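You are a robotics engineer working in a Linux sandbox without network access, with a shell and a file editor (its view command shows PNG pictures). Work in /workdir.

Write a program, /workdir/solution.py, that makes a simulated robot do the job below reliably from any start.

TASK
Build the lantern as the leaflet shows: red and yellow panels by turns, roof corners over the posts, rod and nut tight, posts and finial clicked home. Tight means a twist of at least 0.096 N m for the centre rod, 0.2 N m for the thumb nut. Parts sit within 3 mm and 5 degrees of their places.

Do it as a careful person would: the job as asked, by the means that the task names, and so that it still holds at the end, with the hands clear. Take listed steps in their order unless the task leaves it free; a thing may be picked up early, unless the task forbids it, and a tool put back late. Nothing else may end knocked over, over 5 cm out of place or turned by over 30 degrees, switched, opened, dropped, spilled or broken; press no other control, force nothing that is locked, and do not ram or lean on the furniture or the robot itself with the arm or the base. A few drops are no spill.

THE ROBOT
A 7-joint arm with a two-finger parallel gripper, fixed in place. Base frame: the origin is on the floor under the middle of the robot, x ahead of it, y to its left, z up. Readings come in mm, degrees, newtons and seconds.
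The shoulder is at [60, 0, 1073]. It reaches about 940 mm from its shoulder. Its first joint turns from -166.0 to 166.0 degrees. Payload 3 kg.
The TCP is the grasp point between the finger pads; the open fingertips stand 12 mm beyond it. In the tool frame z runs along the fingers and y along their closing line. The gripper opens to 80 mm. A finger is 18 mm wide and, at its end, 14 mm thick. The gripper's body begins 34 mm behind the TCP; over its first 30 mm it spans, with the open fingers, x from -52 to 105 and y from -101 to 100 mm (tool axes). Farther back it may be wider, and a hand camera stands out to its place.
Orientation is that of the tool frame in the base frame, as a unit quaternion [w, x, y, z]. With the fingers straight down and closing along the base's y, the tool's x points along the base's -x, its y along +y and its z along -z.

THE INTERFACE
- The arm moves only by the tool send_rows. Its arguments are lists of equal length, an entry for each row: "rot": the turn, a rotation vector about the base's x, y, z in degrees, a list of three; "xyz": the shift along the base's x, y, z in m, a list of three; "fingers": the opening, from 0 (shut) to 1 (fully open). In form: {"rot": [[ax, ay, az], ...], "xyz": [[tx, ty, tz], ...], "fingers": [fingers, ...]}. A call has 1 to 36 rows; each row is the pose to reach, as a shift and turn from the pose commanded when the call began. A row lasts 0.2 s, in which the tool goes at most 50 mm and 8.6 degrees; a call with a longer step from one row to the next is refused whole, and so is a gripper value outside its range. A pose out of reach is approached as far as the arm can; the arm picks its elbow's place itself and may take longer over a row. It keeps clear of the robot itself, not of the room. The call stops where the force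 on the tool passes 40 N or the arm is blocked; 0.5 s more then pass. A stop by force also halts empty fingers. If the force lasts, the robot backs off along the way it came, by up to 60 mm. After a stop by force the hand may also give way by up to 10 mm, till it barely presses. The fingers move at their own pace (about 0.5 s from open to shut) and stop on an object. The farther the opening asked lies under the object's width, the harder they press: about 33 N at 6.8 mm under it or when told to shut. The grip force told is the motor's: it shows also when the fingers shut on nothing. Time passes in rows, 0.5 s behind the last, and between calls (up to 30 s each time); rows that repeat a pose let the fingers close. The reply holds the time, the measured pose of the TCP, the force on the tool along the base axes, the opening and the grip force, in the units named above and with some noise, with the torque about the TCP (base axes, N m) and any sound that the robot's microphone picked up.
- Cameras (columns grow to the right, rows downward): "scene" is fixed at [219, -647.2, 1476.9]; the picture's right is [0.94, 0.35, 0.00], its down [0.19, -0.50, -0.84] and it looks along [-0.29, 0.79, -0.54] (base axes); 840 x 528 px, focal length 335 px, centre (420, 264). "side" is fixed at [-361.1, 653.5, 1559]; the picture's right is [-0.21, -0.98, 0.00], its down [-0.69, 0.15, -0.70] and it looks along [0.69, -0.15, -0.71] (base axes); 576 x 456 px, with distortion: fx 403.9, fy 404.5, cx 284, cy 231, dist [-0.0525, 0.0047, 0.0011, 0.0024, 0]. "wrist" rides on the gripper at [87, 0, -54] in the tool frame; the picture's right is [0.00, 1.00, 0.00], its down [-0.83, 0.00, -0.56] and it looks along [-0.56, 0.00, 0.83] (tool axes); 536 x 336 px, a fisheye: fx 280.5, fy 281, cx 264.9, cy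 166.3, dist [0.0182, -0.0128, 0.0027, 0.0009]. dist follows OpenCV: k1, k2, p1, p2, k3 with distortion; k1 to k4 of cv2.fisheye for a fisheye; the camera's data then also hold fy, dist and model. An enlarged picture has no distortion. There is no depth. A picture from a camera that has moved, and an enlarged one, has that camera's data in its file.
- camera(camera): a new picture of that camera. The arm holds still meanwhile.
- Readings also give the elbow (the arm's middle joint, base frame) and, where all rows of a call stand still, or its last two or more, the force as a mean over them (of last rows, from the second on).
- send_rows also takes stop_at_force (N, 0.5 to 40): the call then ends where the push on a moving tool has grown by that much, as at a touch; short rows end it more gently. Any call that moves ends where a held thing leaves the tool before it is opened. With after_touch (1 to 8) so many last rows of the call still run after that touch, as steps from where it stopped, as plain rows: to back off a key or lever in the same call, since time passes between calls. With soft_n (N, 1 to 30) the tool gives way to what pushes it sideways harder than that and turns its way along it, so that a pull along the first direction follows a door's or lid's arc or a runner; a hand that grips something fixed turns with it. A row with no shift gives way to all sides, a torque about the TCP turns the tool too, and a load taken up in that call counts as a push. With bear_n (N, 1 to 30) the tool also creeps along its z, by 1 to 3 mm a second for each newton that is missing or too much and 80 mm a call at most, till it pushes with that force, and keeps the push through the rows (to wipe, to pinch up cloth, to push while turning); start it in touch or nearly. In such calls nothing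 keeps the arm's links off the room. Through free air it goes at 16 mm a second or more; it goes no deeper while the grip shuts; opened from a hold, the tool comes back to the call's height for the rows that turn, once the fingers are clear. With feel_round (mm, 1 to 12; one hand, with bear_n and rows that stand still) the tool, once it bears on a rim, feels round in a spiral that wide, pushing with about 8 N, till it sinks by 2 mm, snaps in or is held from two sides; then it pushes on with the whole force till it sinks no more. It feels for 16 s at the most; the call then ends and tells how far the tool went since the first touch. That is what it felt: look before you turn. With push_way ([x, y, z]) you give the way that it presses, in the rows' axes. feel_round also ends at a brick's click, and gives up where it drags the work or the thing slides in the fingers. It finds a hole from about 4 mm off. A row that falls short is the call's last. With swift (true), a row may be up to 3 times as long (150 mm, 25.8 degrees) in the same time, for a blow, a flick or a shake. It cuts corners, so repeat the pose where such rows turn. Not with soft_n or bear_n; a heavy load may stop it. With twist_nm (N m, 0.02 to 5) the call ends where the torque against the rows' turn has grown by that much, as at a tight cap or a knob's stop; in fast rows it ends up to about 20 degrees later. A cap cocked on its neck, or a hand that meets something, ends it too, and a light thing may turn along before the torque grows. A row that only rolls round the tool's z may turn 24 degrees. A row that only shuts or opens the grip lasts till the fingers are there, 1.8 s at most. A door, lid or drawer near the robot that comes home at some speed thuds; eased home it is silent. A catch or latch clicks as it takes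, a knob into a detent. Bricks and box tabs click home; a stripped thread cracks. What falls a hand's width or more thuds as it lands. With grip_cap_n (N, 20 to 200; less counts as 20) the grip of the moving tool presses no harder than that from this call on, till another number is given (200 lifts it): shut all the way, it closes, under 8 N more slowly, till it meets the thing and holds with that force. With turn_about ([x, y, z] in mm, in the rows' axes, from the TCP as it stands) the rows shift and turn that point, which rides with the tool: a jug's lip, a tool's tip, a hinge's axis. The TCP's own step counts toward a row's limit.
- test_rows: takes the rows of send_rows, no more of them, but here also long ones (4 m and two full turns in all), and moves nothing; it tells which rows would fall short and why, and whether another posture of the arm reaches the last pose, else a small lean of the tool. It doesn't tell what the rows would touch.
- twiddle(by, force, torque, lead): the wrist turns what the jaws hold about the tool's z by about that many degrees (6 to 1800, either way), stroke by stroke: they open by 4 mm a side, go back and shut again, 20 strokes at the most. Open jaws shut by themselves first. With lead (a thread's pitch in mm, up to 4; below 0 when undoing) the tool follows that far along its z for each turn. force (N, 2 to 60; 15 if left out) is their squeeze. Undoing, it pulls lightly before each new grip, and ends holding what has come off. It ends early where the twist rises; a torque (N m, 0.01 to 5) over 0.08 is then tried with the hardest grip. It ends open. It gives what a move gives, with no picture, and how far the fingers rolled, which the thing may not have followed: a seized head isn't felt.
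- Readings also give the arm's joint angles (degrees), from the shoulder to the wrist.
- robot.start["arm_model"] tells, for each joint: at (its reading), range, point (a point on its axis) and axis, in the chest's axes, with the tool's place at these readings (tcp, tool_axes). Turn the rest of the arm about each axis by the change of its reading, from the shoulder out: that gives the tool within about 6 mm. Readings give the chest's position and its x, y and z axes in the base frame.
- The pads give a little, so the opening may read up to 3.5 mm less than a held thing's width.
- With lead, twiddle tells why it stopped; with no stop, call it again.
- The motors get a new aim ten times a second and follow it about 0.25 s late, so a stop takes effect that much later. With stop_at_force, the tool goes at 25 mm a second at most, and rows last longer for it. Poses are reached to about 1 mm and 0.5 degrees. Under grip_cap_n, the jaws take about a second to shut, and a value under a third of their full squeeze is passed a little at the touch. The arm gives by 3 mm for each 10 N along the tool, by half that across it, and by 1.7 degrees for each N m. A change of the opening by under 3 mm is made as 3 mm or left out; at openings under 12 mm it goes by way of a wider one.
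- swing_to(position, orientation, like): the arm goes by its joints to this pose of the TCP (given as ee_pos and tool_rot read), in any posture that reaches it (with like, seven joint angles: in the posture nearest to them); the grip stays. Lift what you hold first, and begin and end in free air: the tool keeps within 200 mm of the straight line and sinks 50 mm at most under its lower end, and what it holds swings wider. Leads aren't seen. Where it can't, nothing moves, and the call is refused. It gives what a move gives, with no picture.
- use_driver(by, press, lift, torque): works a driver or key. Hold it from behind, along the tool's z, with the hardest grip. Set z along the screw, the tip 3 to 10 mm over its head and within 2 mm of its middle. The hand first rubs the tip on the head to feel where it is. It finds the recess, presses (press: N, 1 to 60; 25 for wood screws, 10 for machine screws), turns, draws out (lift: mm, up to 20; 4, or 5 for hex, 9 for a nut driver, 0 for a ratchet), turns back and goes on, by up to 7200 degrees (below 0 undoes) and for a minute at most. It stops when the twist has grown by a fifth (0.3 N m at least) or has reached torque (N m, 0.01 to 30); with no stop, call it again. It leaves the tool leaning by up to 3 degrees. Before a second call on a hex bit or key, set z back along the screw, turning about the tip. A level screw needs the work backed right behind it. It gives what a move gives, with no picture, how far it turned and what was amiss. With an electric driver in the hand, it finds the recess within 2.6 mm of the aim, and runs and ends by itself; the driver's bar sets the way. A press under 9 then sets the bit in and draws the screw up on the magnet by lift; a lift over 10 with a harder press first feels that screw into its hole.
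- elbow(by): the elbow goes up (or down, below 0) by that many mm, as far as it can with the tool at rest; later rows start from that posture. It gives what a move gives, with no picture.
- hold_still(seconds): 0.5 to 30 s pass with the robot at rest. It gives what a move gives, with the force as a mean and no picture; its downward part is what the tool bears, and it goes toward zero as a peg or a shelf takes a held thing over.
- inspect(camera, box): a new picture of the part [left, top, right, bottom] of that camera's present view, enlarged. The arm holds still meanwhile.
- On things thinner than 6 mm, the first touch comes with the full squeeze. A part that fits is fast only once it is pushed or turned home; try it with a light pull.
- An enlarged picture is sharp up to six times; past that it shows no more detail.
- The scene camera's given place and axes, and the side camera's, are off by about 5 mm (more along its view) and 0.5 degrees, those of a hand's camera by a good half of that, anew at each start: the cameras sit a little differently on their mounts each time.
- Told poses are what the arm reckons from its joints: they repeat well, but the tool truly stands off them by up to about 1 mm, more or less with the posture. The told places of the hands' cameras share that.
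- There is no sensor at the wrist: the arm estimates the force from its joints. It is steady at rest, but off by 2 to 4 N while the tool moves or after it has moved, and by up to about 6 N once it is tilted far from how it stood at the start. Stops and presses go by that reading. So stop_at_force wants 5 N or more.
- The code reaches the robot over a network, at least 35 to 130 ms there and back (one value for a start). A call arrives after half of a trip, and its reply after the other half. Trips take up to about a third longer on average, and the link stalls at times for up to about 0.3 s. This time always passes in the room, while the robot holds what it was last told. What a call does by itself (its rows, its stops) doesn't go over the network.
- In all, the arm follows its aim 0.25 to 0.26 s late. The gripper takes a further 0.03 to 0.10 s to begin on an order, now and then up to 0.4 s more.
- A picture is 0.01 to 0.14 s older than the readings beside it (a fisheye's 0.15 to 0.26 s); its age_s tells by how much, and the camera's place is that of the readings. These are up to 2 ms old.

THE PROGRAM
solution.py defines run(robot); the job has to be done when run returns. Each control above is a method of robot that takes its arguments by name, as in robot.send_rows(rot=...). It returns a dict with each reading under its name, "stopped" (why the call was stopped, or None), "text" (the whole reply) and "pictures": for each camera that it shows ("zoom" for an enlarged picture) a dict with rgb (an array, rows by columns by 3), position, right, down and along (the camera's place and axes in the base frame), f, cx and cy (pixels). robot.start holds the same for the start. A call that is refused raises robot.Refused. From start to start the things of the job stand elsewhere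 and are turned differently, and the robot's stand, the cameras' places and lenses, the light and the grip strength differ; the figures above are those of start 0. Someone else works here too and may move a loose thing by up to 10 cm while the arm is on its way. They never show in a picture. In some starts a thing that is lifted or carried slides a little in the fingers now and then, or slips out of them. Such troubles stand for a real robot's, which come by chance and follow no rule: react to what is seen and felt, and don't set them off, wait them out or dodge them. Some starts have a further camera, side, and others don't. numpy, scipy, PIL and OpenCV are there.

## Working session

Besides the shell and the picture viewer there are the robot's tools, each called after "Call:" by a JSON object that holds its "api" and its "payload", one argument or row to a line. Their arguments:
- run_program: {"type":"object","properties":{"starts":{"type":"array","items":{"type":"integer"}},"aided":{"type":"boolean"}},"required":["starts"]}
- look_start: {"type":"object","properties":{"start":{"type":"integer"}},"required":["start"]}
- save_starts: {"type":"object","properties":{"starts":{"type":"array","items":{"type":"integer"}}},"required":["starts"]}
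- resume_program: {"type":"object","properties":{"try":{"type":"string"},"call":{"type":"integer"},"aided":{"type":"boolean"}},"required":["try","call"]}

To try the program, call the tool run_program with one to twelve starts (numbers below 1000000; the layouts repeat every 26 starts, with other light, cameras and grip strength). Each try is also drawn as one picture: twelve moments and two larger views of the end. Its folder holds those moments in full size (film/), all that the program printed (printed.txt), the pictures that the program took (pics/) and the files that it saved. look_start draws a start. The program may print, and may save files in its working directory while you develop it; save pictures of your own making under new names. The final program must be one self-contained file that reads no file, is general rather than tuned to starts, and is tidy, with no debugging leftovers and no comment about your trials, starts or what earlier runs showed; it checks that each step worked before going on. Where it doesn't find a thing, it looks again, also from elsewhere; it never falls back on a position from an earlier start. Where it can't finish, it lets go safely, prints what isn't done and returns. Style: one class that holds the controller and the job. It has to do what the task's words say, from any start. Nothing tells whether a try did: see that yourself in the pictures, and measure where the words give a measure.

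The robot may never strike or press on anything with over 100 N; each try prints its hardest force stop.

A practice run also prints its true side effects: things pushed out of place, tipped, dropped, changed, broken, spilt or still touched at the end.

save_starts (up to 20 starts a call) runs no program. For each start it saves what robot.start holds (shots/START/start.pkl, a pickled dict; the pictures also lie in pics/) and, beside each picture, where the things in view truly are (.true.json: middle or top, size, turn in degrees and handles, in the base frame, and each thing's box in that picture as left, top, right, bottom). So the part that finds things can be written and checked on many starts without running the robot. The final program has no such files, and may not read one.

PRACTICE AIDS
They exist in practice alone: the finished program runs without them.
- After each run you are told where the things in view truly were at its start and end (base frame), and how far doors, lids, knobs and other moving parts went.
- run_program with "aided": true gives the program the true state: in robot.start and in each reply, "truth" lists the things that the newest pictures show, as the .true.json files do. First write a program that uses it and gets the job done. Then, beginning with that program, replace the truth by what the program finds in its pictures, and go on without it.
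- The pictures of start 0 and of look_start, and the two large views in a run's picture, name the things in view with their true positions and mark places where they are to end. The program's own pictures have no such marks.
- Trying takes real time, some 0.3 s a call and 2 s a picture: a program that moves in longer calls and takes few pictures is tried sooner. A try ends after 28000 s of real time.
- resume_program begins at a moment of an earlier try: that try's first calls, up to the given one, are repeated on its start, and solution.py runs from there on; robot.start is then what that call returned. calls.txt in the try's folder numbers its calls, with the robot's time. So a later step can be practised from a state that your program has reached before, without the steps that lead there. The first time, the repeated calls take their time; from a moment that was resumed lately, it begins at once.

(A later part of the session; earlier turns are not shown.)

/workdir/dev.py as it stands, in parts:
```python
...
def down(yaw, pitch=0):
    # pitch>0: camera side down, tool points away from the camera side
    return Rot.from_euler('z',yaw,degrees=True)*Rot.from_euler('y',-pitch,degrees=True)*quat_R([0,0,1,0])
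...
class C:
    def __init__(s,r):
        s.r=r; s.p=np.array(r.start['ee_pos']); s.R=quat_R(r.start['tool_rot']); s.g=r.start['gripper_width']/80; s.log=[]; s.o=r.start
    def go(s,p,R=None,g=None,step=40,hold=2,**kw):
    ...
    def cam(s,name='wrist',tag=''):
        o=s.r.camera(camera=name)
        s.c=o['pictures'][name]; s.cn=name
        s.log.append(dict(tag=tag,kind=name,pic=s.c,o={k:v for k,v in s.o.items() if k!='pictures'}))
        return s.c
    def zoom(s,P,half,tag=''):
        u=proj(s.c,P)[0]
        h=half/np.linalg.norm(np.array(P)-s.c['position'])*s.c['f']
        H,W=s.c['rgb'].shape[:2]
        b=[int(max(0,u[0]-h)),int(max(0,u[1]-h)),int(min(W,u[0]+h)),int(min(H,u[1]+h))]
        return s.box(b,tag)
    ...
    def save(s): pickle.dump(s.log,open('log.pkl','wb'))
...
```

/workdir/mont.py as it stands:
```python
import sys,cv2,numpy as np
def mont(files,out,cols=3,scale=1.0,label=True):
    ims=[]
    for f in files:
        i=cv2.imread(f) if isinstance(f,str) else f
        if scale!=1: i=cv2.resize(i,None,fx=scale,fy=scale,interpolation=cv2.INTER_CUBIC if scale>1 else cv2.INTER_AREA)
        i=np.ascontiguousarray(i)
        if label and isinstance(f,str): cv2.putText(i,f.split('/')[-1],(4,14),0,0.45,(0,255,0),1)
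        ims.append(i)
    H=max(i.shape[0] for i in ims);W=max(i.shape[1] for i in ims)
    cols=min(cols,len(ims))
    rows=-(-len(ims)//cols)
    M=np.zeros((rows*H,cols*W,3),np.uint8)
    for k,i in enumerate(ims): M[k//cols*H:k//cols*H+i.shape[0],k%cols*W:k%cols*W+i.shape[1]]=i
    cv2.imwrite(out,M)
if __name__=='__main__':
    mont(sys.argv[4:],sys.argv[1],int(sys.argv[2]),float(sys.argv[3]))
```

View /workdir/v/a.png

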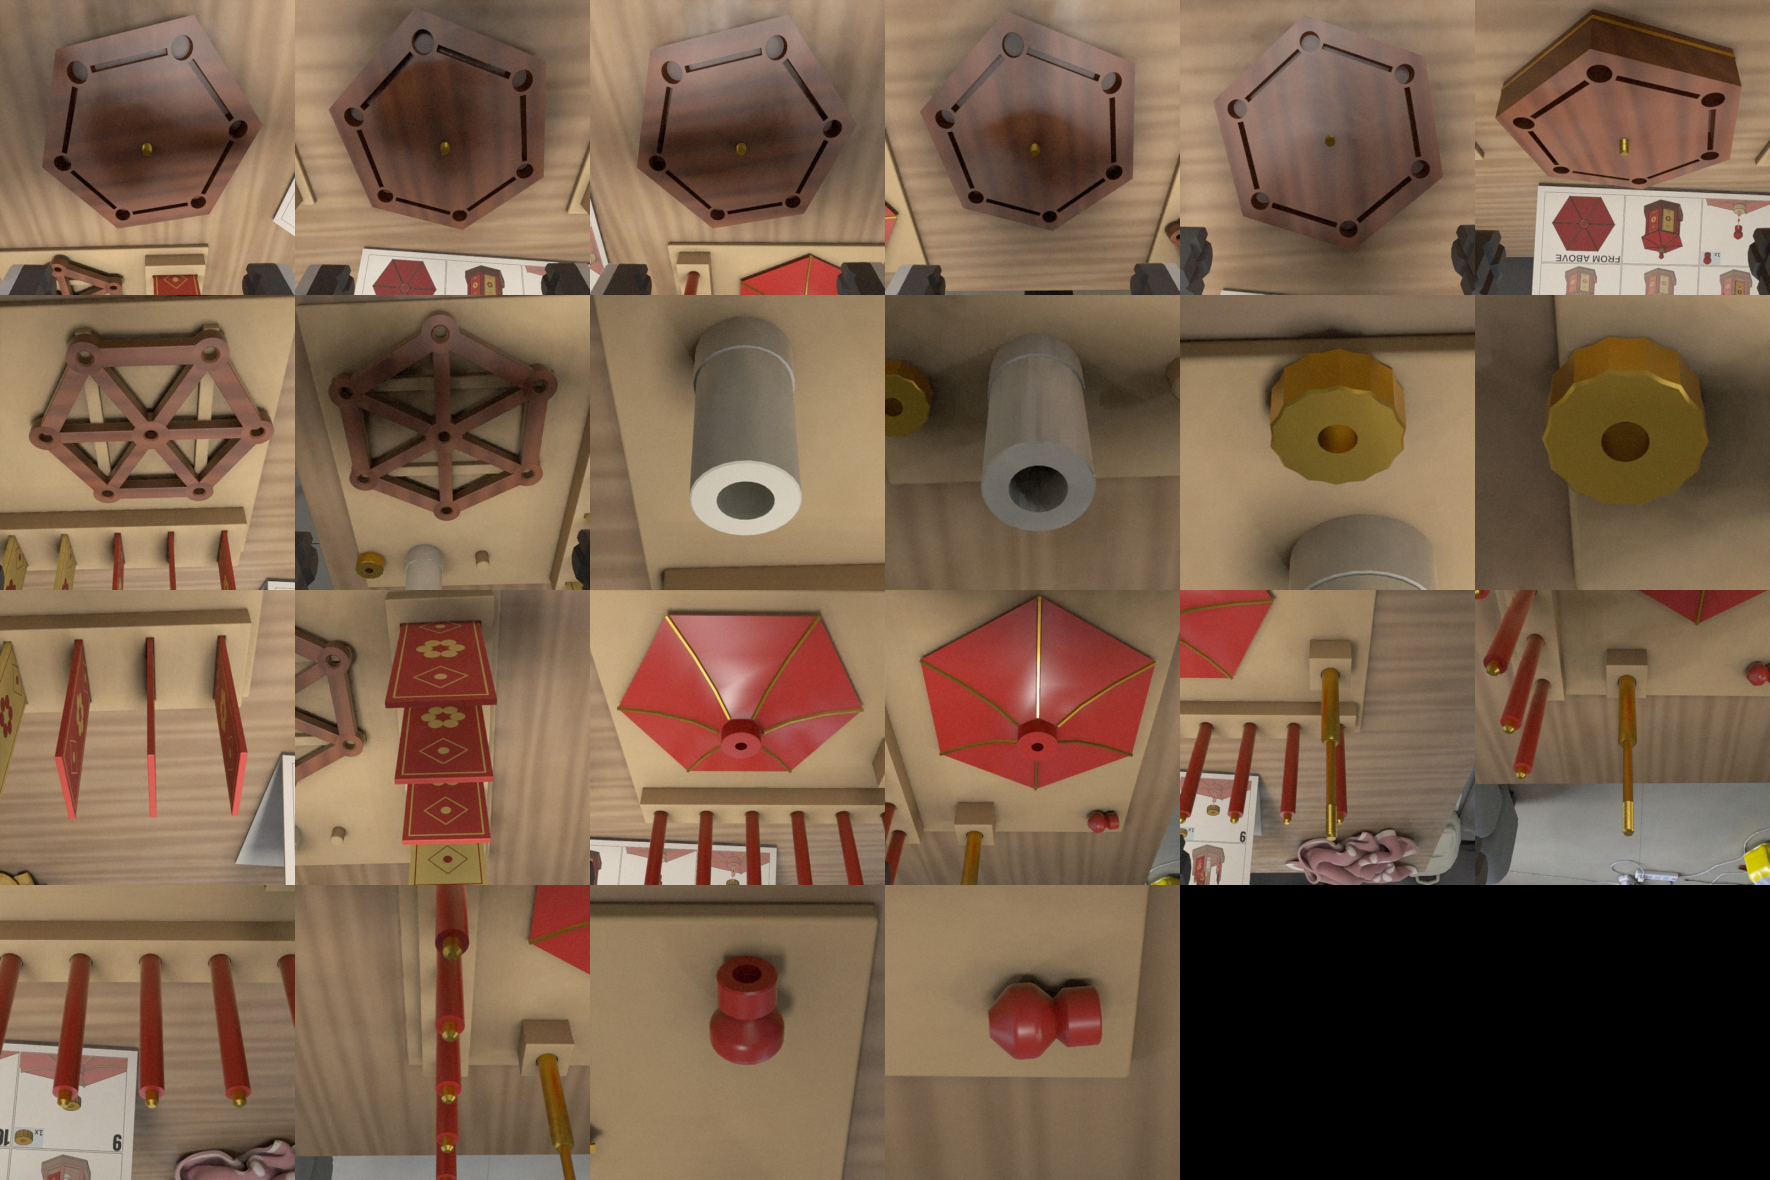

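```bash
cd /workdir && cat > solution.py <<'E'
import sys; sys.path.insert(0,'/workdir')
from dev import *
import io,contextlib
def run(robot):
    c=C(robot)
    with contextlib.redirect_stdout(io.StringIO()):
        c.go([c.p[0],c.p[1],1170])
        az0=np.degrees(np.arctan2(c.p[1],c.p[0]-60))
        A=[-30,0,30,60,90]
        if az0>30: A=A[::-1]
        for a in np.linspace(az0,A[0],3)[1:-1]: c.go([60+400*np.cos(np.radians(a)),400*np.sin(np.radians(a)),1170],down(a))
        for a in A:
            c.go([60+400*np.cos(np.radians(a)),400*np.sin(np.radians(a)),1170],down(a)); c.cam(tag='survey')
    c.save()
E
```

```text
(no output)
```

Call:
{"api": "run_program", "payload": {
  "starts": [0,1,2,3,6,7,9,11,13,19,20,23]
}}

```text
start 0: the program ran to its end; ended at 15 s after 12 calls; force stops 0; side effects: none; picture: runs/015_start0/film.png
truly, at the start (base frame, mm): lantern base middle [444.0, 513.0, 763.0], turned -124.0 degrees; red panel middle [595.0, 412.0, 814.0], turned -133.0 degrees; yellow panel middle [704.0, 309.0, 814.0], turned -133.0 degrees; red panel middle [632.0, 378.0, 814.0], turned -133.0 degrees; yellow panel middle [741.0, 274.0, 814.0], turned -133.0 degrees; red panel middle [668.0, 343.0, 814.0], turned -133.0 degrees; yellow panel middle [777.0, 240.0, 814.0], turned -133.0 degrees; tube lamp middle [638.0, 130.0, 785.0], turned 79.0 degrees; spoked top frame middle [539.0, 258.0, 760.0], turned -43.0 degrees; lantern roof middle [198.0, 636.0, 772.0], turned -46.0 degrees; centre rod middle [137.0, 793.0, 848.0], turned 44.0 degrees; thumb nut middle [602.0, 85.0, 754.0], turned 56.0 degrees; roof finial middle [34.0, 696.0, 759.0], turned -135.0 degrees; corner post middle [191.0, 859.0, 820.0], turned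 44.0 degrees; corner post middle [226.0, 823.0, 820.0], turned 44.0 degrees; corner post middle [260.0, 787.0, 820.0], turned 44.0 degrees
truly, at the end (base frame, mm): lantern base middle [444.0, 513.0, 763.0], turned -124.0 degrees; red panel middle [595.0, 412.0, 814.0], turned -133.0 degrees; yellow panel middle [704.0, 309.0, 814.0], turned -133.0 degrees; red panel middle [632.0, 378.0, 814.0], turned -133.0 degrees; yellow panel middle [741.0, 274.0, 814.0], turned -133.0 degrees; red panel middle [668.0, 343.0, 814.0], turned -133.0 degrees; yellow panel middle [777.0, 240.0, 814.0], turned -133.0 degrees; tube lamp middle [638.0, 130.0, 785.0], turned 79.0 degrees; spoked top frame middle [539.0, 258.0, 760.0], turned -43.0 degrees; lantern roof middle [198.0, 636.0, 772.0], turned -46.0 degrees; centre rod middle [137.0, 793.0, 848.0], turned 44.0 degrees; thumb nut middle [602.0, 85.0, 754.0], turned 56.0 degrees; roof finial middle [34.0, 696.0, 759.0], turned -135.0 degrees; corner post middle [191.0, 859.0, 820.0], turned 44.0 degrees; corner post middle [226.0, 823.0, 820.0], turned 44.0 degrees; corner post middle [260.0, 787.0, 820.0], turned 44.0 degrees

start 1: the program ran to its end; ended at 15 s after 12 calls; force stops 0; side effects: none; picture: runs/015_start1/film.png
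truly, at the start (base frame, mm): lantern base middle [573.0, 429.0, 763.0], turned 6.0 degrees; red panel middle [711.0, 322.0, 814.0], turned -135.0 degrees; yellow panel middle [817.0, 215.0, 814.0], turned -135.0 degrees; red panel middle [746.0, 286.0, 814.0], turned -135.0 degrees; yellow panel middle [852.0, 180.0, 814.0], turned -135.0 degrees; red panel middle [781.0, 251.0, 814.0], turned -135.0 degrees; yellow panel middle [887.0, 145.0, 814.0], turned -135.0 degrees; tube lamp middle [776.0, 114.0, 785.0], turned 148.0 degrees; spoked top frame middle [651.0, 170.0, 760.0], turned -45.0 degrees; lantern roof middle [304.0, 530.0, 772.0], turned -45.0 degrees; centre rod middle [241.0, 686.0, 848.0], turned 45.0 degrees; thumb nut middle [725.0, 18.0, 754.0], turned 45.0 degrees; roof finial middle [167.0, 581.0, 759.0], turned -122.0 degrees; corner post middle [294.0, 753.0, 820.0], turned 45.0 degrees; corner post middle [329.0, 718.0, 820.0], turned 45.0 degrees; corner post middle [364.0, 682.0, 820.0], turned 45.0 degrees
truly, at the end (base frame, mm): lantern base middle [573.0, 429.0, 763.0], turned 6.0 degrees; red panel middle [711.0, 322.0, 814.0], turned -135.0 degrees; yellow panel middle [817.0, 215.0, 814.0], turned -135.0 degrees; red panel middle [746.0, 286.0, 814.0], turned -135.0 degrees; yellow panel middle [852.0, 180.0, 814.0], turned -135.0 degrees; red panel middle [781.0, 251.0, 814.0], turned -135.0 degrees; yellow panel middle [887.0, 145.0, 814.0], turned -135.0 degrees; tube lamp middle [776.0, 114.0, 785.0], turned 148.0 degrees; spoked top frame middle [651.0, 170.0, 760.0], turned -45.0 degrees; lantern roof middle [304.0, 530.0, 772.0], turned -45.0 degrees; centre rod middle [241.0, 686.0, 848.0], turned 45.0 degrees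; thumb nut middle [725.0, 18.0, 754.0], turned 45.0 degrees; roof finial middle [167.0, 581.0, 759.0], turned -122.0 degrees; corner post middle [294.0, 753.0, 820.0], turned 45.0 degrees; corner post middle [329.0, 718.0, 820.0], turned 45.0 degrees; corner post middle [364.0, 682.0, 820.0], turned 45.0 degrees

start 2: the program ran to its end; ended at 15 s after 12 calls; force stops 0; side effects: none; picture: runs/015_start2/film.png
truly, at the start (base frame, mm): lantern base middle [408.0, 456.0, 763.0], turned -49.0 degrees; red panel middle [569.0, 392.0, 814.0], turned -135.0 degrees; yellow panel middle [675.0, 286.0, 814.0], turned -135.0 degrees; red panel middle [605.0, 357.0, 814.0], turned -135.0 degrees; yellow panel middle [711.0, 251.0, 814.0], turned -135.0 degrees; red panel middle [640.0, 322.0, 814.0], turned -135.0 degrees; yellow panel middle [746.0, 216.0, 814.0], turned -135.0 degrees; tube lamp middle [683.0, 177.0, 785.0], turned -90.0 degrees; spoked top frame middle [509.0, 240.0, 760.0], turned -45.0 degrees; lantern roof middle [189.0, 616.0, 772.0], turned -41.0 degrees; centre rod middle [114.0, 767.0, 848.0], turned 49.0 degrees; thumb nut middle [610.0, 155.0, 754.0], turned 115.0 degrees; roof finial middle [53.0, 668.0, 759.0], turned -149.0 degrees; corner post middle [162.0, 837.0, 820.0], turned 49.0 degrees; corner post middle [200.0, 805.0, 820.0], turned 49.0 degrees; corner post middle [238.0, 772.0, 820.0], turned 49.0 degrees
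truly, at the end (base frame, mm): lantern base middle [408.0, 456.0, 763.0], turned -49.0 degrees; red panel middle [569.0, 392.0, 814.0], turned -135.0 degrees; yellow panel middle [675.0, 286.0, 814.0], turned -135.0 degrees; red panel middle [605.0, 357.0, 814.0], turned -135.0 degrees; yellow panel middle [711.0, 251.0, 814.0], turned -135.0 degrees; red panel middle [640.0, 322.0, 814.0], turned -135.0 degrees; yellow panel middle [746.0, 216.0, 814.0], turned -135.0 degrees; tube lamp middle [683.0, 177.0, 785.0], turned -90.0 degrees; spoked top frame middle [509.0, 240.0, 760.0], turned -45.0 degrees; lantern roof middle [189.0, 616.0, 772.0], turned -41.0 degrees; centre rod middle [114.0, 767.0, 848.0], turned 49.0 degrees; thumb nut middle [610.0, 155.0, 754.0], turned 115.0 degrees; roof finial middle [53.0, 668.0, 759.0], turned -149.0 degrees; corner post middle [162.0, 837.0, 820.0], turned 49.0 degrees; corner post middle [200.0, 805.0, 820.0], turned 49.0 degrees; corner post middle [238.0, 772.0, 820.0], turned 49.0 degrees

start 3: the program crashed; ended at 0 s after 1 calls; force stops 0; side effects: none; picture: runs/015_start3/film.png
truly, at the start (base frame, mm): lantern base middle [401.0, 460.0, 763.0], turned -156.0 degrees; red panel middle [534.0, 357.0, 814.0], turned -135.0 degrees; yellow panel middle [640.0, 251.0, 814.0], turned -135.0 degrees; red panel middle [569.0, 322.0, 814.0], turned -135.0 degrees; yellow panel middle [675.0, 216.0, 814.0], turned -135.0 degrees; red panel middle [605.0, 286.0, 814.0], turned -135.0 degrees; yellow panel middle [711.0, 180.0, 814.0], turned -135.0 degrees; tube lamp middle [599.0, 81.0, 785.0], turned 66.0 degrees; spoked top frame middle [474.0, 205.0, 760.0], turned -45.0 degrees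; lantern roof middle [109.0, 567.0, 772.0], turned -121.0 degrees; centre rod middle [64.0, 721.0, 848.0], turned 45.0 degrees; thumb nut middle [548.0, 53.0, 754.0], turned 45.0 degrees; roof finial middle [-10.0, 647.0, 764.0], turned 45.0 degrees; corner post middle [117.0, 788.0, 820.0], turned 45.0 degrees; corner post middle [152.0, 753.0, 820.0], turned 45.0 degrees; corner post middle [188.0, 718.0, 820.0], turned 45.0 degrees
truly, at the end (base frame, mm): lantern base middle [401.0, 460.0, 763.0], turned -156.0 degrees; red panel middle [534.0, 357.0, 814.0], turned -135.0 degrees; yellow panel middle [640.0, 251.0, 814.0], turned -135.0 degrees; red panel middle [569.0, 322.0, 814.0], turned -135.0 degrees; yellow panel middle [675.0, 216.0, 814.0], turned -135.0 degrees; red panel middle [605.0, 286.0, 814.0], turned -135.0 degrees; yellow panel middle [711.0, 180.0, 814.0], turned -135.0 degrees; tube lamp middle [599.0, 81.0, 785.0], turned 66.0 degrees; spoked top frame middle [474.0, 205.0, 760.0], turned -45.0 degrees; lantern roof middle [109.0, 567.0, 772.0], turned -121.0 degrees; centre rod middle [64.0, 721.0, 848.0], turned 45.0 degrees; thumb nut middle [548.0, 53.0, 754.0], turned 45.0 degrees; roof finial middle [-10.0, 647.0, 764.0], turned 45.0 degrees; corner post middle [117.0, 788.0, 820.0], turned 45.0 degrees; corner post middle [152.0, 753.0, 820.0], turned 45.0 degrees; corner post middle [188.0, 718.0, 820.0], turned 45.0 degrees
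Traceback (most recent call last):
  File "solution.py", line 7, in run
    c.go([c.p[0],c.p[1],1170])
    ~~~~^^^^^^^^^^^^^^^^^^^^^^
  File "/workdir/dev.py", line 31, in go
    o=s.r.send_rows(rot=[list(rv*f) for f in fr],xyz=[list(d*f/1000) for f in fr],fingers=[s.g]*len(fr),**kw)
Refused: 1.00125 is not a number from 0 to 1

start 6: the program ran to its end; ended at 15 s after 12 calls; force stops 0; side effects: none; picture: runs/015_start6/film.png
truly, at the start (base frame, mm): lantern base middle [496.0, 475.0, 763.0], turned 142.0 degrees; red panel middle [640.0, 394.0, 814.0], turned -126.0 degrees; yellow panel middle [761.0, 305.0, 814.0], turned -126.0 degrees; red panel middle [681.0, 364.0, 814.0], turned -126.0 degrees; yellow panel middle [802.0, 276.0, 814.0], turned -126.0 degrees; red panel middle [721.0, 335.0, 814.0], turned -126.0 degrees; yellow panel middle [842.0, 246.0, 814.0], turned -126.0 degrees; tube lamp middle [754.0, 201.0, 785.0], turned -161.0 degrees; spoked top frame middle [604.0, 235.0, 760.0], turned -36.0 degrees; lantern roof middle [253.0, 631.0, 772.0], turned -47.0 degrees; centre rod middle [196.0, 789.0, 848.0], turned 43.0 degrees; thumb nut middle [705.0, 126.0, 754.0], turned -4.0 degrees; roof finial middle [88.0, 667.0, 759.0], turned -88.0 degrees; corner post middle [251.0, 854.0, 820.0], turned 43.0 degrees; corner post middle [285.0, 817.0, 820.0], turned 43.0 degrees; corner post middle [319.0, 780.0, 820.0], turned 43.0 degrees
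truly, at the end (base frame, mm): lantern base middle [496.0, 475.0, 763.0], turned 142.0 degrees; red panel middle [640.0, 394.0, 814.0], turned -126.0 degrees; yellow panel middle [761.0, 305.0, 814.0], turned -126.0 degrees; red panel middle [681.0, 364.0, 814.0], turned -126.0 degrees; yellow panel middle [802.0, 276.0, 814.0], turned -126.0 degrees; red panel middle [721.0, 335.0, 814.0], turned -126.0 degrees; yellow panel middle [842.0, 246.0, 814.0], turned -126.0 degrees; tube lamp middle [754.0, 201.0, 785.0], turned -161.0 degrees; spoked top frame middle [604.0, 235.0, 760.0], turned -36.0 degrees; lantern roof middle [253.0, 631.0, 772.0], turned -47.0 degrees; centre rod middle [196.0, 789.0, 848.0], turned 43.0 degrees; thumb nut middle [705.0, 126.0, 754.0], turned -4.0 degrees; roof finial middle [88.0, 667.0, 759.0], turned -88.0 degrees; corner post middle [251.0, 854.0, 820.0], turned 43.0 degrees; corner post middle [285.0, 817.0, 820.0], turned 43.0 degrees; corner post middle [319.0, 780.0, 820.0], turned 43.0 degrees

start 7: the program crashed; ended at 0 s after 1 calls; force stops 0; side effects: none; picture: runs/015_start7/film.png
truly, at the start (base frame, mm): lantern base middle [509.0, 337.0, 763.0], turned 32.0 degrees; red panel middle [643.0, 250.0, 814.0], turned -136.0 degrees; yellow panel middle [747.0, 142.0, 814.0], turned -136.0 degrees; red panel middle [678.0, 214.0, 814.0], turned -136.0 degrees; yellow panel middle [782.0, 106.0, 814.0], turned -136.0 degrees; red panel middle [713.0, 178.0, 814.0], turned -136.0 degrees; yellow panel middle [816.0, 69.0, 814.0], turned -136.0 degrees; tube lamp middle [701.0, 34.0, 785.0], turned -46.0 degrees; spoked top frame middle [580.0, 99.0, 760.0], turned -46.0 degrees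; lantern roof middle [260.0, 453.0, 772.0], turned -165.0 degrees; centre rod middle [186.0, 619.0, 848.0], turned 48.0 degrees; thumb nut middle [651.0, -54.0, 754.0], turned 44.0 degrees; roof finial middle [92.0, 522.0, 759.0], turned -143.0 degrees; corner post middle [236.0, 689.0, 820.0], turned 48.0 degrees; corner post middle [273.0, 655.0, 820.0], turned 48.0 degrees; corner post middle [310.0, 622.0, 820.0], turned 48.0 degrees
truly, at the end (base frame, mm): lantern base middle [509.0, 337.0, 763.0], turned 32.0 degrees; red panel middle [643.0, 250.0, 814.0], turned -136.0 degrees; yellow panel middle [747.0, 142.0, 814.0], turned -136.0 degrees; red panel middle [678.0, 214.0, 814.0], turned -136.0 degrees; yellow panel middle [782.0, 106.0, 814.0], turned -136.0 degrees; red panel middle [713.0, 178.0, 814.0], turned -136.0 degrees; yellow panel middle [816.0, 69.0, 814.0], turned -136.0 degrees; tube lamp middle [701.0, 34.0, 785.0], turned -46.0 degrees; spoked top frame middle [580.0, 99.0, 760.0], turned -46.0 degrees; lantern roof middle [260.0, 453.0, 772.0], turned -165.0 degrees; centre rod middle [186.0, 619.0, 848.0], turned 48.0 degrees; thumb nut middle [651.0, -54.0, 754.0], turned 44.0 degrees; roof finial middle [92.0, 522.0, 759.0], turned -143.0 degrees; corner post middle [236.0, 689.0, 820.0], turned 48.0 degrees; corner post middle [273.0, 655.0, 820.0], turned 48.0 degrees; corner post middle [310.0, 622.0, 820.0], turned 48.0 degrees
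Traceback (most recent call last):
  File "solution.py", line 7, in run
    c.go([c.p[0],c.p[1],1170])
    ~~~~^^^^^^^^^^^^^^^^^^^^^^
  File "/workdir/dev.py", line 31, in go
    o=s.r.send_rows(rot=[list(rv*f) for f in fr],xyz=[list(d*f/1000) for f in fr],fingers=[s.g]*len(fr),**kw)
Refused: 1.00125 is not a number from 0 to 1

start 9: the program crashed; ended at 0 s after 1 calls; force stops 0; side effects: none; picture: runs/015_start9/film.png
truly, at the start (base frame, mm): lantern base middle [567.0, 461.0, 763.0], turned -133.0 degrees; red panel middle [719.0, 325.0, 814.0], turned -132.0 degrees; yellow panel middle [831.0, 225.0, 814.0], turned -132.0 degrees; red panel middle [756.0, 292.0, 814.0], turned -132.0 degrees; yellow panel middle [868.0, 192.0, 814.0], turned -132.0 degrees; red panel middle [793.0, 259.0, 814.0], turned -132.0 degrees; yellow panel middle [905.0, 159.0, 814.0], turned -132.0 degrees; tube lamp middle [807.0, 118.0, 785.0], turned -124.0 degrees; spoked top frame middle [667.0, 170.0, 760.0], turned -42.0 degrees; lantern roof middle [304.0, 530.0, 772.0], turned -45.0 degrees; centre rod middle [241.0, 686.0, 848.0], turned 45.0 degrees; thumb nut middle [717.0, 28.0, 754.0], turned -177.0 degrees; roof finial middle [166.0, 612.0, 764.0], turned 45.0 degrees; corner post middle [294.0, 753.0, 820.0], turned 45.0 degrees; corner post middle [329.0, 718.0, 820.0], turned 45.0 degrees; corner post middle [364.0, 682.0, 820.0], turned 45.0 degrees
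truly, at the end (base frame, mm): lantern base middle [567.0, 461.0, 763.0], turned -133.0 degrees; red panel middle [719.0, 325.0, 814.0], turned -132.0 degrees; yellow panel middle [831.0, 225.0, 814.0], turned -132.0 degrees; red panel middle [756.0, 292.0, 814.0], turned -132.0 degrees; yellow panel middle [868.0, 192.0, 814.0], turned -132.0 degrees; red panel middle [793.0, 259.0, 814.0], turned -132.0 degrees; yellow panel middle [905.0, 159.0, 814.0], turned -132.0 degrees; tube lamp middle [807.0, 118.0, 785.0], turned -124.0 degrees; spoked top frame middle [667.0, 170.0, 760.0], turned -42.0 degrees; lantern roof middle [304.0, 530.0, 772.0], turned -45.0 degrees; centre rod middle [241.0, 686.0, 848.0], turned 45.0 degrees; thumb nut middle [717.0, 28.0, 754.0], turned -177.0 degrees; roof finial middle [166.0, 612.0, 764.0], turned 45.0 degrees; corner post middle [294.0, 753.0, 820.0], turned 45.0 degrees; corner post middle [329.0, 718.0, 820.0], turned 45.0 degrees; corner post middle [364.0, 682.0, 820.0], turned 45.0 degrees
Traceback (most recent call last):
  File "solution.py", line 7, in run
    c.go([c.p[0],c.p[1],1170])
    ~~~~^^^^^^^^^^^^^^^^^^^^^^
  File "/workdir/dev.py", line 31, in go
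    o=s.r.send_rows(rot=[list(rv*f) for f in fr],xyz=[list(d*f/1000) for f in fr],fingers=[s.g]*len(fr),**kw)
Refused: 1.0025 is not a number from 0 to 1

start 11: the program ran to its end; ended at 15 s after 12 calls; force stops 0; side effects: none; picture: runs/015_start11/film.png
truly, at the start (base frame, mm): lantern base middle [549.0, 421.0, 763.0], turned 148.0 degrees; red panel middle [707.0, 313.0, 814.0], turned -133.0 degrees; yellow panel middle [817.0, 212.0, 814.0], turned -133.0 degrees; red panel middle [744.0, 279.0, 814.0], turned -133.0 degrees; yellow panel middle [854.0, 178.0, 814.0], turned -133.0 degrees; red panel middle [781.0, 245.0, 814.0], turned -133.0 degrees; yellow panel middle [891.0, 144.0, 814.0], turned -133.0 degrees; tube lamp middle [795.0, 76.0, 785.0], turned -43.0 degrees; spoked top frame middle [653.0, 158.0, 760.0], turned -43.0 degrees; lantern roof middle [300.0, 532.0, 772.0], turned -45.0 degrees; centre rod middle [236.0, 687.0, 848.0], turned 45.0 degrees; thumb nut middle [759.0, 43.0, 754.0], turned 136.0 degrees; roof finial middle [119.0, 554.0, 756.0], turned -146.0 degrees; corner post middle [289.0, 755.0, 820.0], turned 45.0 degrees; corner post middle [324.0, 720.0, 820.0], turned 45.0 degrees; corner post middle [360.0, 685.0, 820.0], turned 45.0 degrees
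truly, at the end (base frame, mm): lantern base middle [549.0, 421.0, 763.0], turned 148.0 degrees; red panel middle [707.0, 313.0, 814.0], turned -133.0 degrees; yellow panel middle [817.0, 212.0, 814.0], turned -133.0 degrees; red panel middle [744.0, 279.0, 814.0], turned -133.0 degrees; yellow panel middle [854.0, 178.0, 814.0], turned -133.0 degrees; red panel middle [781.0, 245.0, 814.0], turned -133.0 degrees; yellow panel middle [891.0, 144.0, 814.0], turned -133.0 degrees; tube lamp middle [795.0, 76.0, 785.0], turned -43.0 degrees; spoked top frame middle [653.0, 158.0, 760.0], turned -43.0 degrees; lantern roof middle [300.0, 532.0, 772.0], turned -45.0 degrees; centre rod middle [236.0, 687.0, 848.0], turned 45.0 degrees; thumb nut middle [759.0, 43.0, 754.0], turned 136.0 degrees; roof finial middle [119.0, 554.0, 756.0], turned -146.0 degrees; corner post middle [289.0, 755.0, 820.0], turned 45.0 degrees; corner post middle [324.0, 720.0, 820.0], turned 45.0 degrees; corner post middle [360.0, 685.0, 820.0], turned 45.0 degrees

start 13: the program ran to its end; ended at 16 s after 12 calls; force stops 0; side effects: none; picture: runs/015_start13/film.png
truly, at the start (base frame, mm): lantern base middle [355.0, 526.0, 763.0], turned -45.0 degrees; red panel middle [543.0, 438.0, 814.0], turned -141.0 degrees; yellow panel middle [637.0, 321.0, 814.0], turned -141.0 degrees; red panel middle [575.0, 399.0, 814.0], turned -141.0 degrees; yellow panel middle [669.0, 282.0, 814.0], turned -141.0 degrees; red panel middle [606.0, 360.0, 814.0], turned -141.0 degrees; yellow panel middle [700.0, 243.0, 814.0], turned -141.0 degrees; tube lamp middle [611.0, 215.0, 785.0], turned 45.0 degrees; spoked top frame middle [467.0, 293.0, 760.0], turned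 -51.0 degrees; lantern roof middle [127.0, 636.0, 772.0], turned -45.0 degrees; centre rod middle [64.0, 792.0, 848.0], turned 45.0 degrees; thumb nut middle [510.0, 161.0, 754.0], turned -60.0 degrees; roof finial middle [-10.0, 718.0, 764.0], turned 45.0 degrees; corner post middle [117.0, 859.0, 820.0], turned 45.0 degrees; corner post middle [152.0, 824.0, 820.0], turned 45.0 degrees; corner post middle [188.0, 788.0, 820.0], turned 45.0 degrees
truly, at the end (base frame, mm): lantern base middle [355.0, 526.0, 763.0], turned -45.0 degrees; red panel middle [543.0, 438.0, 814.0], turned -141.0 degrees; yellow panel middle [637.0, 321.0, 814.0], turned -141.0 degrees; red panel middle [575.0, 399.0, 814.0], turned -141.0 degrees; yellow panel middle [669.0, 282.0, 814.0], turned -141.0 degrees; red panel middle [606.0, 360.0, 814.0], turned -141.0 degrees; yellow panel middle [700.0, 243.0, 814.0], turned -141.0 degrees; tube lamp middle [611.0, 215.0, 785.0], turned 45.0 degrees; spoked top frame middle [467.0, 293.0, 760.0], turned -51.0 degrees; lantern roof middle [127.0, 636.0, 772.0], turned -45.0 degrees; centre rod middle [64.0, 792.0, 848.0], turned 45.0 degrees; thumb nut middle [510.0, 161.0, 754.0], turned -60.0 degrees; roof finial middle [-10.0, 718.0, 764.0], turned 45.0 degrees; corner post middle [117.0, 859.0, 820.0], turned 45.0 degrees; corner post middle [152.0, 824.0, 820.0], turned 45.0 degrees; corner post middle [188.0, 788.0, 820.0], turned 45.0 degrees

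start 19: the program ran to its end; ended at 15 s after 12 calls; force stops 0; side effects: none; picture: runs/015_start19/film.png
truly, at the start (base frame, mm): lantern base middle [540.0, 401.0, 763.0], turned 43.0 degrees; red panel middle [711.0, 322.0, 814.0], turned -135.0 degrees; yellow panel middle [817.0, 215.0, 814.0], turned -135.0 degrees; red panel middle [746.0, 286.0, 814.0], turned -135.0 degrees; yellow panel middle [852.0, 180.0, 814.0], turned -135.0 degrees; red panel middle [781.0, 251.0, 814.0], turned -135.0 degrees; yellow panel middle [887.0, 145.0, 814.0], turned -135.0 degrees; tube lamp middle [805.0, 139.0, 785.0], turned 53.0 degrees; spoked top frame middle [651.0, 170.0, 760.0], turned -45.0 degrees; lantern roof middle [332.0, 510.0, 772.0], turned -51.0 degrees; centre rod middle [244.0, 690.0, 848.0], turned 45.0 degrees; thumb nut middle [696.0, -9.0, 754.0], turned 118.0 degrees; roof finial middle [135.0, 551.0, 756.0], turned -97.0 degrees; corner post middle [296.0, 757.0, 820.0], turned 45.0 degrees; corner post middle [332.0, 722.0, 820.0], turned 45.0 degrees; corner post middle [368.0, 687.0, 820.0], turned 45.0 degrees
truly, at the end (base frame, mm): lantern base middle [540.0, 401.0, 763.0], turned 43.0 degrees; red panel middle [711.0, 322.0, 814.0], turned -135.0 degrees; yellow panel middle [817.0, 215.0, 814.0], turned -135.0 degrees; red panel middle [746.0, 286.0, 814.0], turned -135.0 degrees; yellow panel middle [852.0, 180.0, 814.0], turned -135.0 degrees; red panel middle [781.0, 251.0, 814.0], turned -135.0 degrees; yellow panel middle [887.0, 145.0, 814.0], turned -135.0 degrees; tube lamp middle [805.0, 139.0, 785.0], turned 53.0 degrees; spoked top frame middle [651.0, 170.0, 760.0], turned -45.0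 degrees; lantern roof middle [332.0, 510.0, 772.0], turned -51.0 degrees; centre rod middle [244.0, 690.0, 848.0], turned 45.0 degrees; thumb nut middle [696.0, -9.0, 754.0], turned 118.0 degrees; roof finial middle [135.0, 551.0, 756.0], turned -97.0 degrees; corner post middle [296.0, 757.0, 820.0], turned 45.0 degrees; corner post middle [332.0, 722.0, 820.0], turned 45.0 degrees; corner post middle [368.0, 687.0, 820.0], turned 45.0 degrees

start 20: the program ran to its end; ended at 14 s after 12 calls; force stops 0; side effects: none; picture: runs/015_start20/film.png
truly, at the start (base frame, mm): lantern base middle [730.0, -39.0, 763.0], turned -3.0 degrees; red panel middle [772.0, -224.0, 814.0], turned -179.0 degrees; yellow panel middle [774.0, -374.0, 814.0], turned -179.0 degrees; red panel middle [773.0, -274.0, 814.0], turned -179.0 degrees; yellow panel middle [775.0, -424.0, 814.0], turned -179.0 degrees; red panel middle [774.0, -324.0, 814.0], turned -179.0 degrees; yellow panel middle [776.0, -474.0, 814.0], turned -179.0 degrees; tube lamp middle [699.0, -428.0, 785.0], turned 0.0 degrees; spoked top frame middle [623.0, -291.0, 760.0], turned -89.0 degrees; lantern roof middle [647.0, 198.0, 772.0], turned -87.0 degrees; centre rod middle [703.0, 357.0, 848.0], turned 3.0 degrees; thumb nut middle [576.0, -426.0, 754.0], turned 145.0 degrees; roof finial middle [576.0, 332.0, 759.0], turned 95.0 degrees; corner post middle [787.0, 371.0, 820.0], turned 3.0 degrees; corner post middle [790.0, 322.0, 820.0], turned 3.0 degrees; corner post middle [793.0, 272.0, 820.0], turned 3.0 degrees
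truly, at the end (base frame, mm): lantern base middle [730.0, -39.0, 763.0], turned -3.0 degrees; red panel middle [772.0, -224.0, 814.0], turned -179.0 degrees; yellow panel middle [774.0, -374.0, 814.0], turned -179.0 degrees; red panel middle [773.0, -274.0, 814.0], turned -179.0 degrees; yellow panel middle [775.0, -424.0, 814.0], turned -179.0 degrees; red panel middle [774.0, -324.0, 814.0], turned -179.0 degrees; yellow panel middle [776.0, -474.0, 814.0], turned -179.0 degrees; tube lamp middle [699.0, -428.0, 785.0], turned 0.0 degrees; spoked top frame middle [623.0, -291.0, 760.0], turned -89.0 degrees; lantern roof middle [647.0, 198.0, 772.0], turned -87.0 degrees; centre rod middle [703.0, 357.0, 848.0], turned 3.0 degrees; thumb nut middle [576.0, -426.0, 754.0], turned 145.0 degrees; roof finial middle [576.0, 332.0, 759.0], turned 95.0 degrees; corner post middle [787.0, 371.0, 820.0], turned 3.0 degrees; corner post middle [790.0, 322.0, 820.0], turned 3.0 degrees; corner post middle [793.0, 272.0, 820.0], turned 3.0 degrees

start 23: the program ran to its end; ended at 16 s after 12 calls; force stops 0; side effects: none; picture: runs/015_start23/film.png
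truly, at the start (base frame, mm): lantern base middle [525.0, 367.0, 763.0], turned -29.0 degrees; red panel middle [658.0, 266.0, 814.0], turned -134.0 degrees; yellow panel middle [765.0, 161.0, 814.0], turned -134.0 degrees; red panel middle [694.0, 231.0, 814.0], turned -134.0 degrees; yellow panel middle [801.0, 126.0, 814.0], turned -134.0 degrees; red panel middle [730.0, 196.0, 814.0], turned -134.0 degrees; yellow panel middle [837.0, 92.0, 814.0], turned -134.0 degrees; tube lamp middle [739.0, 27.0, 785.0], turned -44.0 degrees; spoked top frame middle [600.0, 113.0, 760.0], turned -44.0 degrees; lantern roof middle [244.0, 477.0, 772.0], turned -46.0 degrees; centre rod middle [184.0, 634.0, 848.0], turned 44.0 degrees; thumb nut middle [778.0, 67.0, 754.0], turned 42.0 degrees; roof finial middle [125.0, 561.0, 759.0], turned -131.0 degrees; corner post middle [239.0, 700.0, 820.0], turned 44.0 degrees; corner post middle [273.0, 664.0, 820.0], turned 44.0 degrees; corner post middle [308.0, 628.0, 820.0], turned 44.0 degrees
truly, at the end (base frame, mm): lantern base middle [525.0, 367.0, 763.0], turned -29.0 degrees; red panel middle [658.0, 266.0, 814.0], turned -134.0 degrees; yellow panel middle [765.0, 161.0, 814.0], turned -134.0 degrees; red panel middle [694.0, 231.0, 814.0], turned -134.0 degrees; yellow panel middle [801.0, 126.0, 814.0], turned -134.0 degrees; red panel middle [730.0, 196.0, 814.0], turned -134.0 degrees; yellow panel middle [837.0, 92.0, 814.0], turned -134.0 degrees; tube lamp middle [739.0, 27.0, 785.0], turned -44.0 degrees; spoked top frame middle [600.0, 113.0, 760.0], turned -44.0 degrees; lantern roof middle [244.0, 477.0, 772.0], turned -46.0 degrees; centre rod middle [184.0, 634.0, 848.0], turned 44.0 degrees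; thumb nut middle [778.0, 67.0, 754.0], turned 42.0 degrees; roof finial middle [125.0, 561.0, 759.0], turned -131.0 degrees; corner post middle [239.0, 700.0, 820.0], turned 44.0 degrees; corner post middle [273.0, 664.0, 820.0], turned 44.0 degrees; corner post middle [308.0, 628.0, 820.0], turned 44.0 degrees
```

```bash
cd /workdir && sed -i "s/s.g=r.start\['gripper_width'\]\/80/s.g=min(1,r.start['gripper_width']\/80)/" dev.py && python3 - <<'E'
import pickle
from mont import mont
ims=[]
for s in (0,1,2,6,11,13,19,20,23):
    L=pickle.load(open(f'runs/015_start{s}/log.pkl','rb'))
    L.sort(key=lambda e:e['o']['ee_pos'][1])
    if s==20: L=L[:3]
    else: L=L[1:4] if s!=13 else L[2:5]
    ims+=[e['pic']['rgb'][:,:,::-1] for e in L]
mont(ims[:15],'v/a.png',3,1); mont(ims[15:],'v/b.png',3,1)
E
```

```text
(no output)
```

View /workdir/v/a.png

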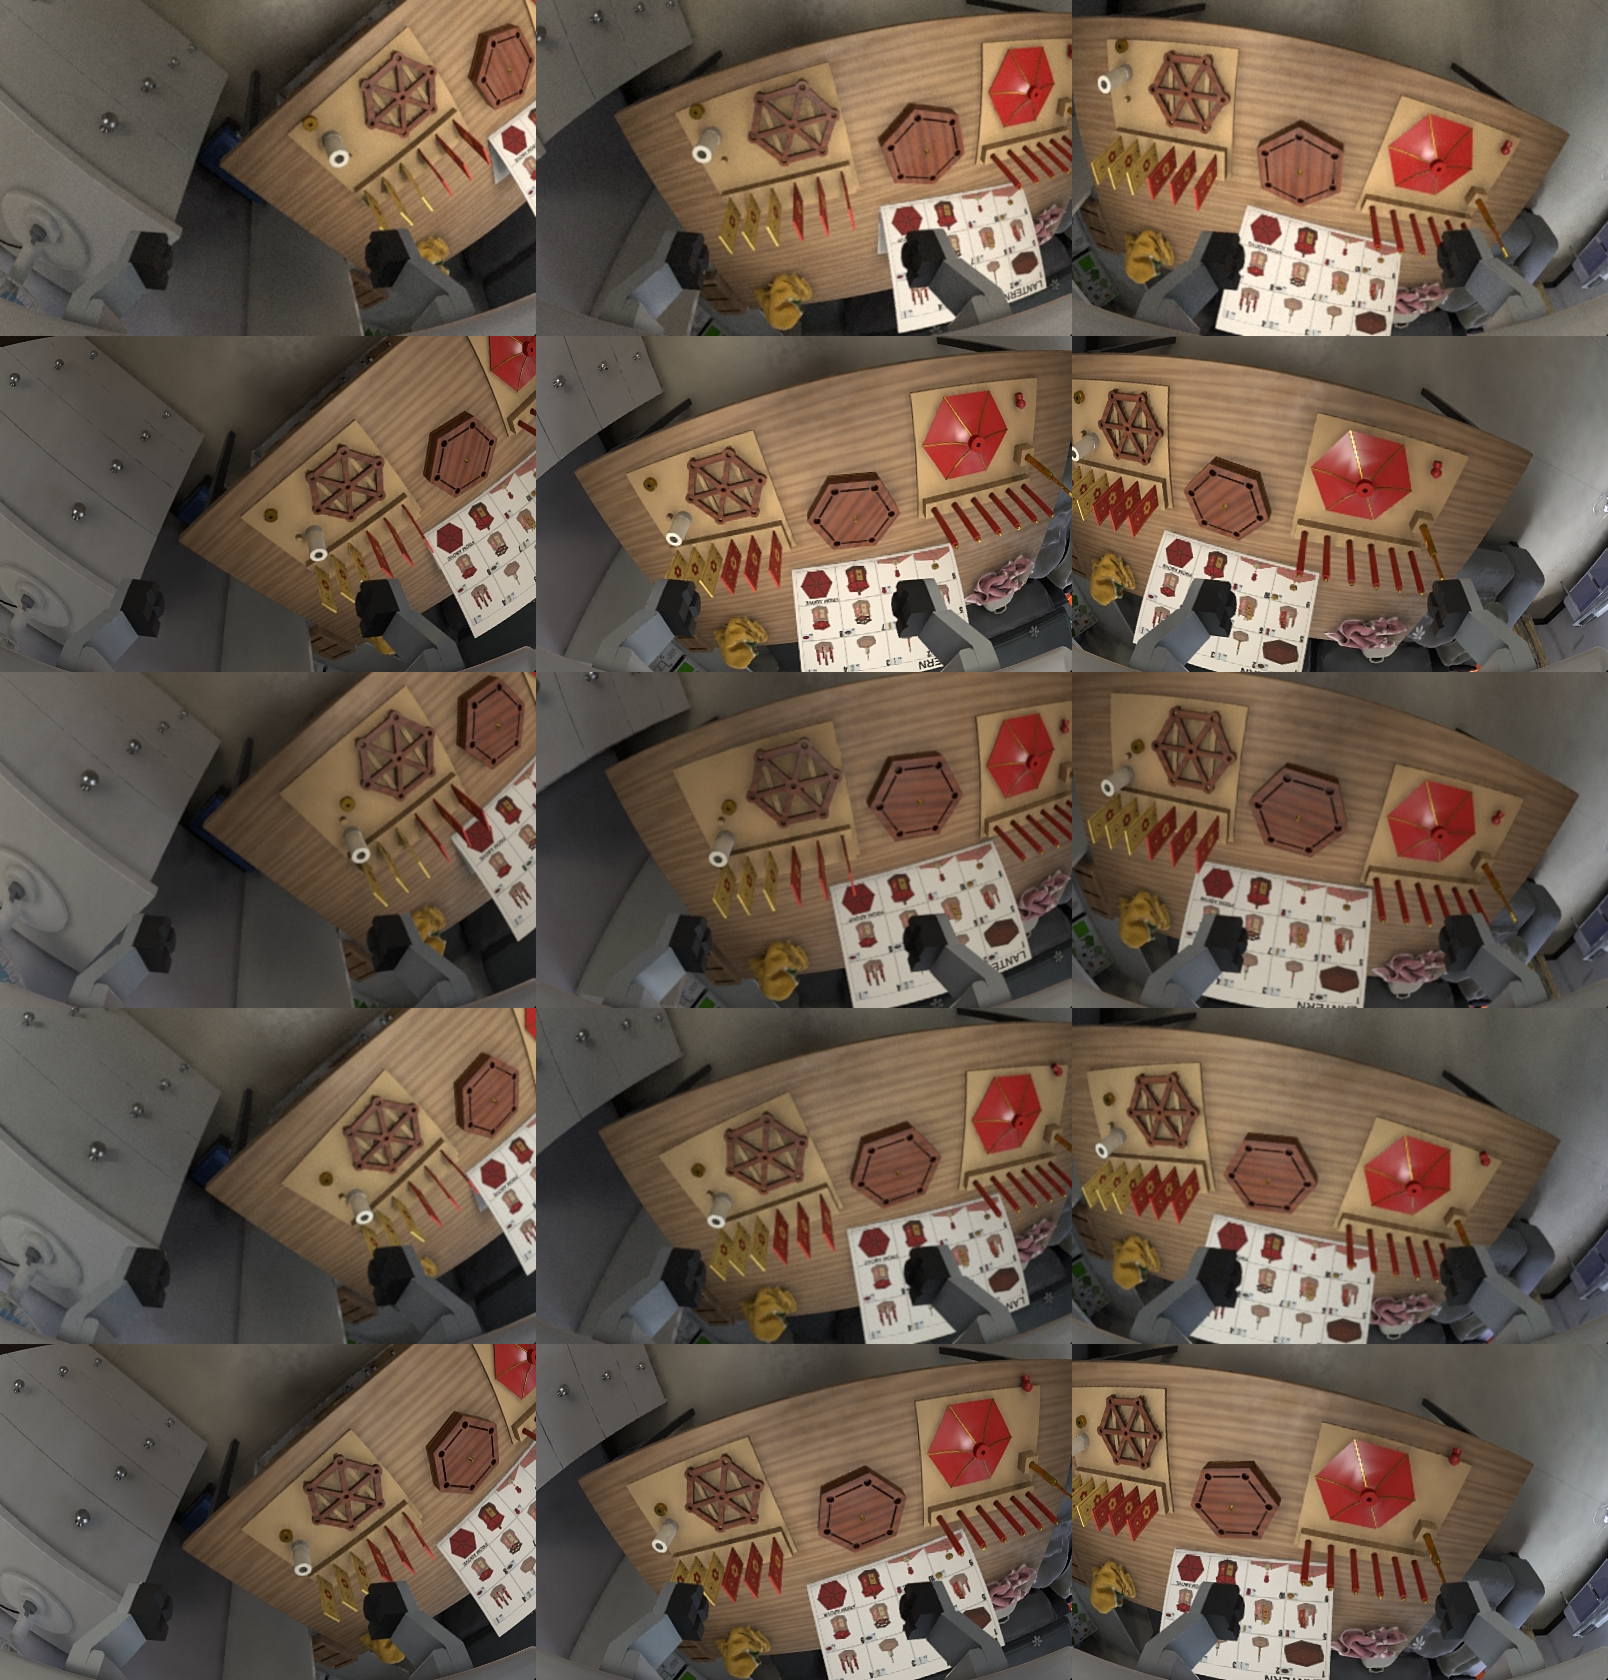

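```bash
cd /workdir && cat > solution.py <<'E'
import sys; sys.path.insert(0,'/workdir')
from dev import *
import io,contextlib
def run(robot):
    c=C(robot)
    E=np.array(robot.start['pictures']['scene']['position'])
    with contextlib.redirect_stdout(io.StringIO()):
        c.go([450,-50,1150],down(0))
        P=np.array([480,-150,1150.])
        y=(P-E)/np.linalg.norm(P-E); z=np.array([0,0,-1.]); z-=y*(y@z); z/=np.linalg.norm(z); x=np.cross(y,z)
        c.go(P+50*z,Rot.from_matrix(np.stack([x,y,z],1)),g=0.2); c.cam('scene'); c.zoom(P-20*z,150); c.zoom(P+30*x,90)
        c.go(P+50*z,Rot.from_matrix(np.stack([-y,x,z],1)),g=0.2); c.cam('scene'); c.zoom(P-20*z,150); c.zoom(P+30*z,60)
        c.go([450,-50,1150],down(0))
    c.save()
    o=robot.test_rows(rot=[[0,0,0],[0,0,90],[0,0,170],[0,0,250]],xyz=[[0.1,0,0],[0.1,0,0],[0.1,0,0],[0.1,0,0]],fingers=[1]*4); print({k:v for k,v in o.items() if k!='pictures'})
    o=robot.test_rows(rot=[[0,0,0],[0,0,0]],xyz=[[0.1,0,0],[0.6,0,0]],fingers=[1]*2); print({k:v for k,v in o.items() if k!='pictures'})
    o=robot.test_rows(rot=[[0,0,0]],xyz=[[0.1,0,0]],fingers=[1]); print({k:v for k,v in o.items() if k!='pictures'})
    print(robot.start['arm_model'])
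E
```

```text
(no output)
```

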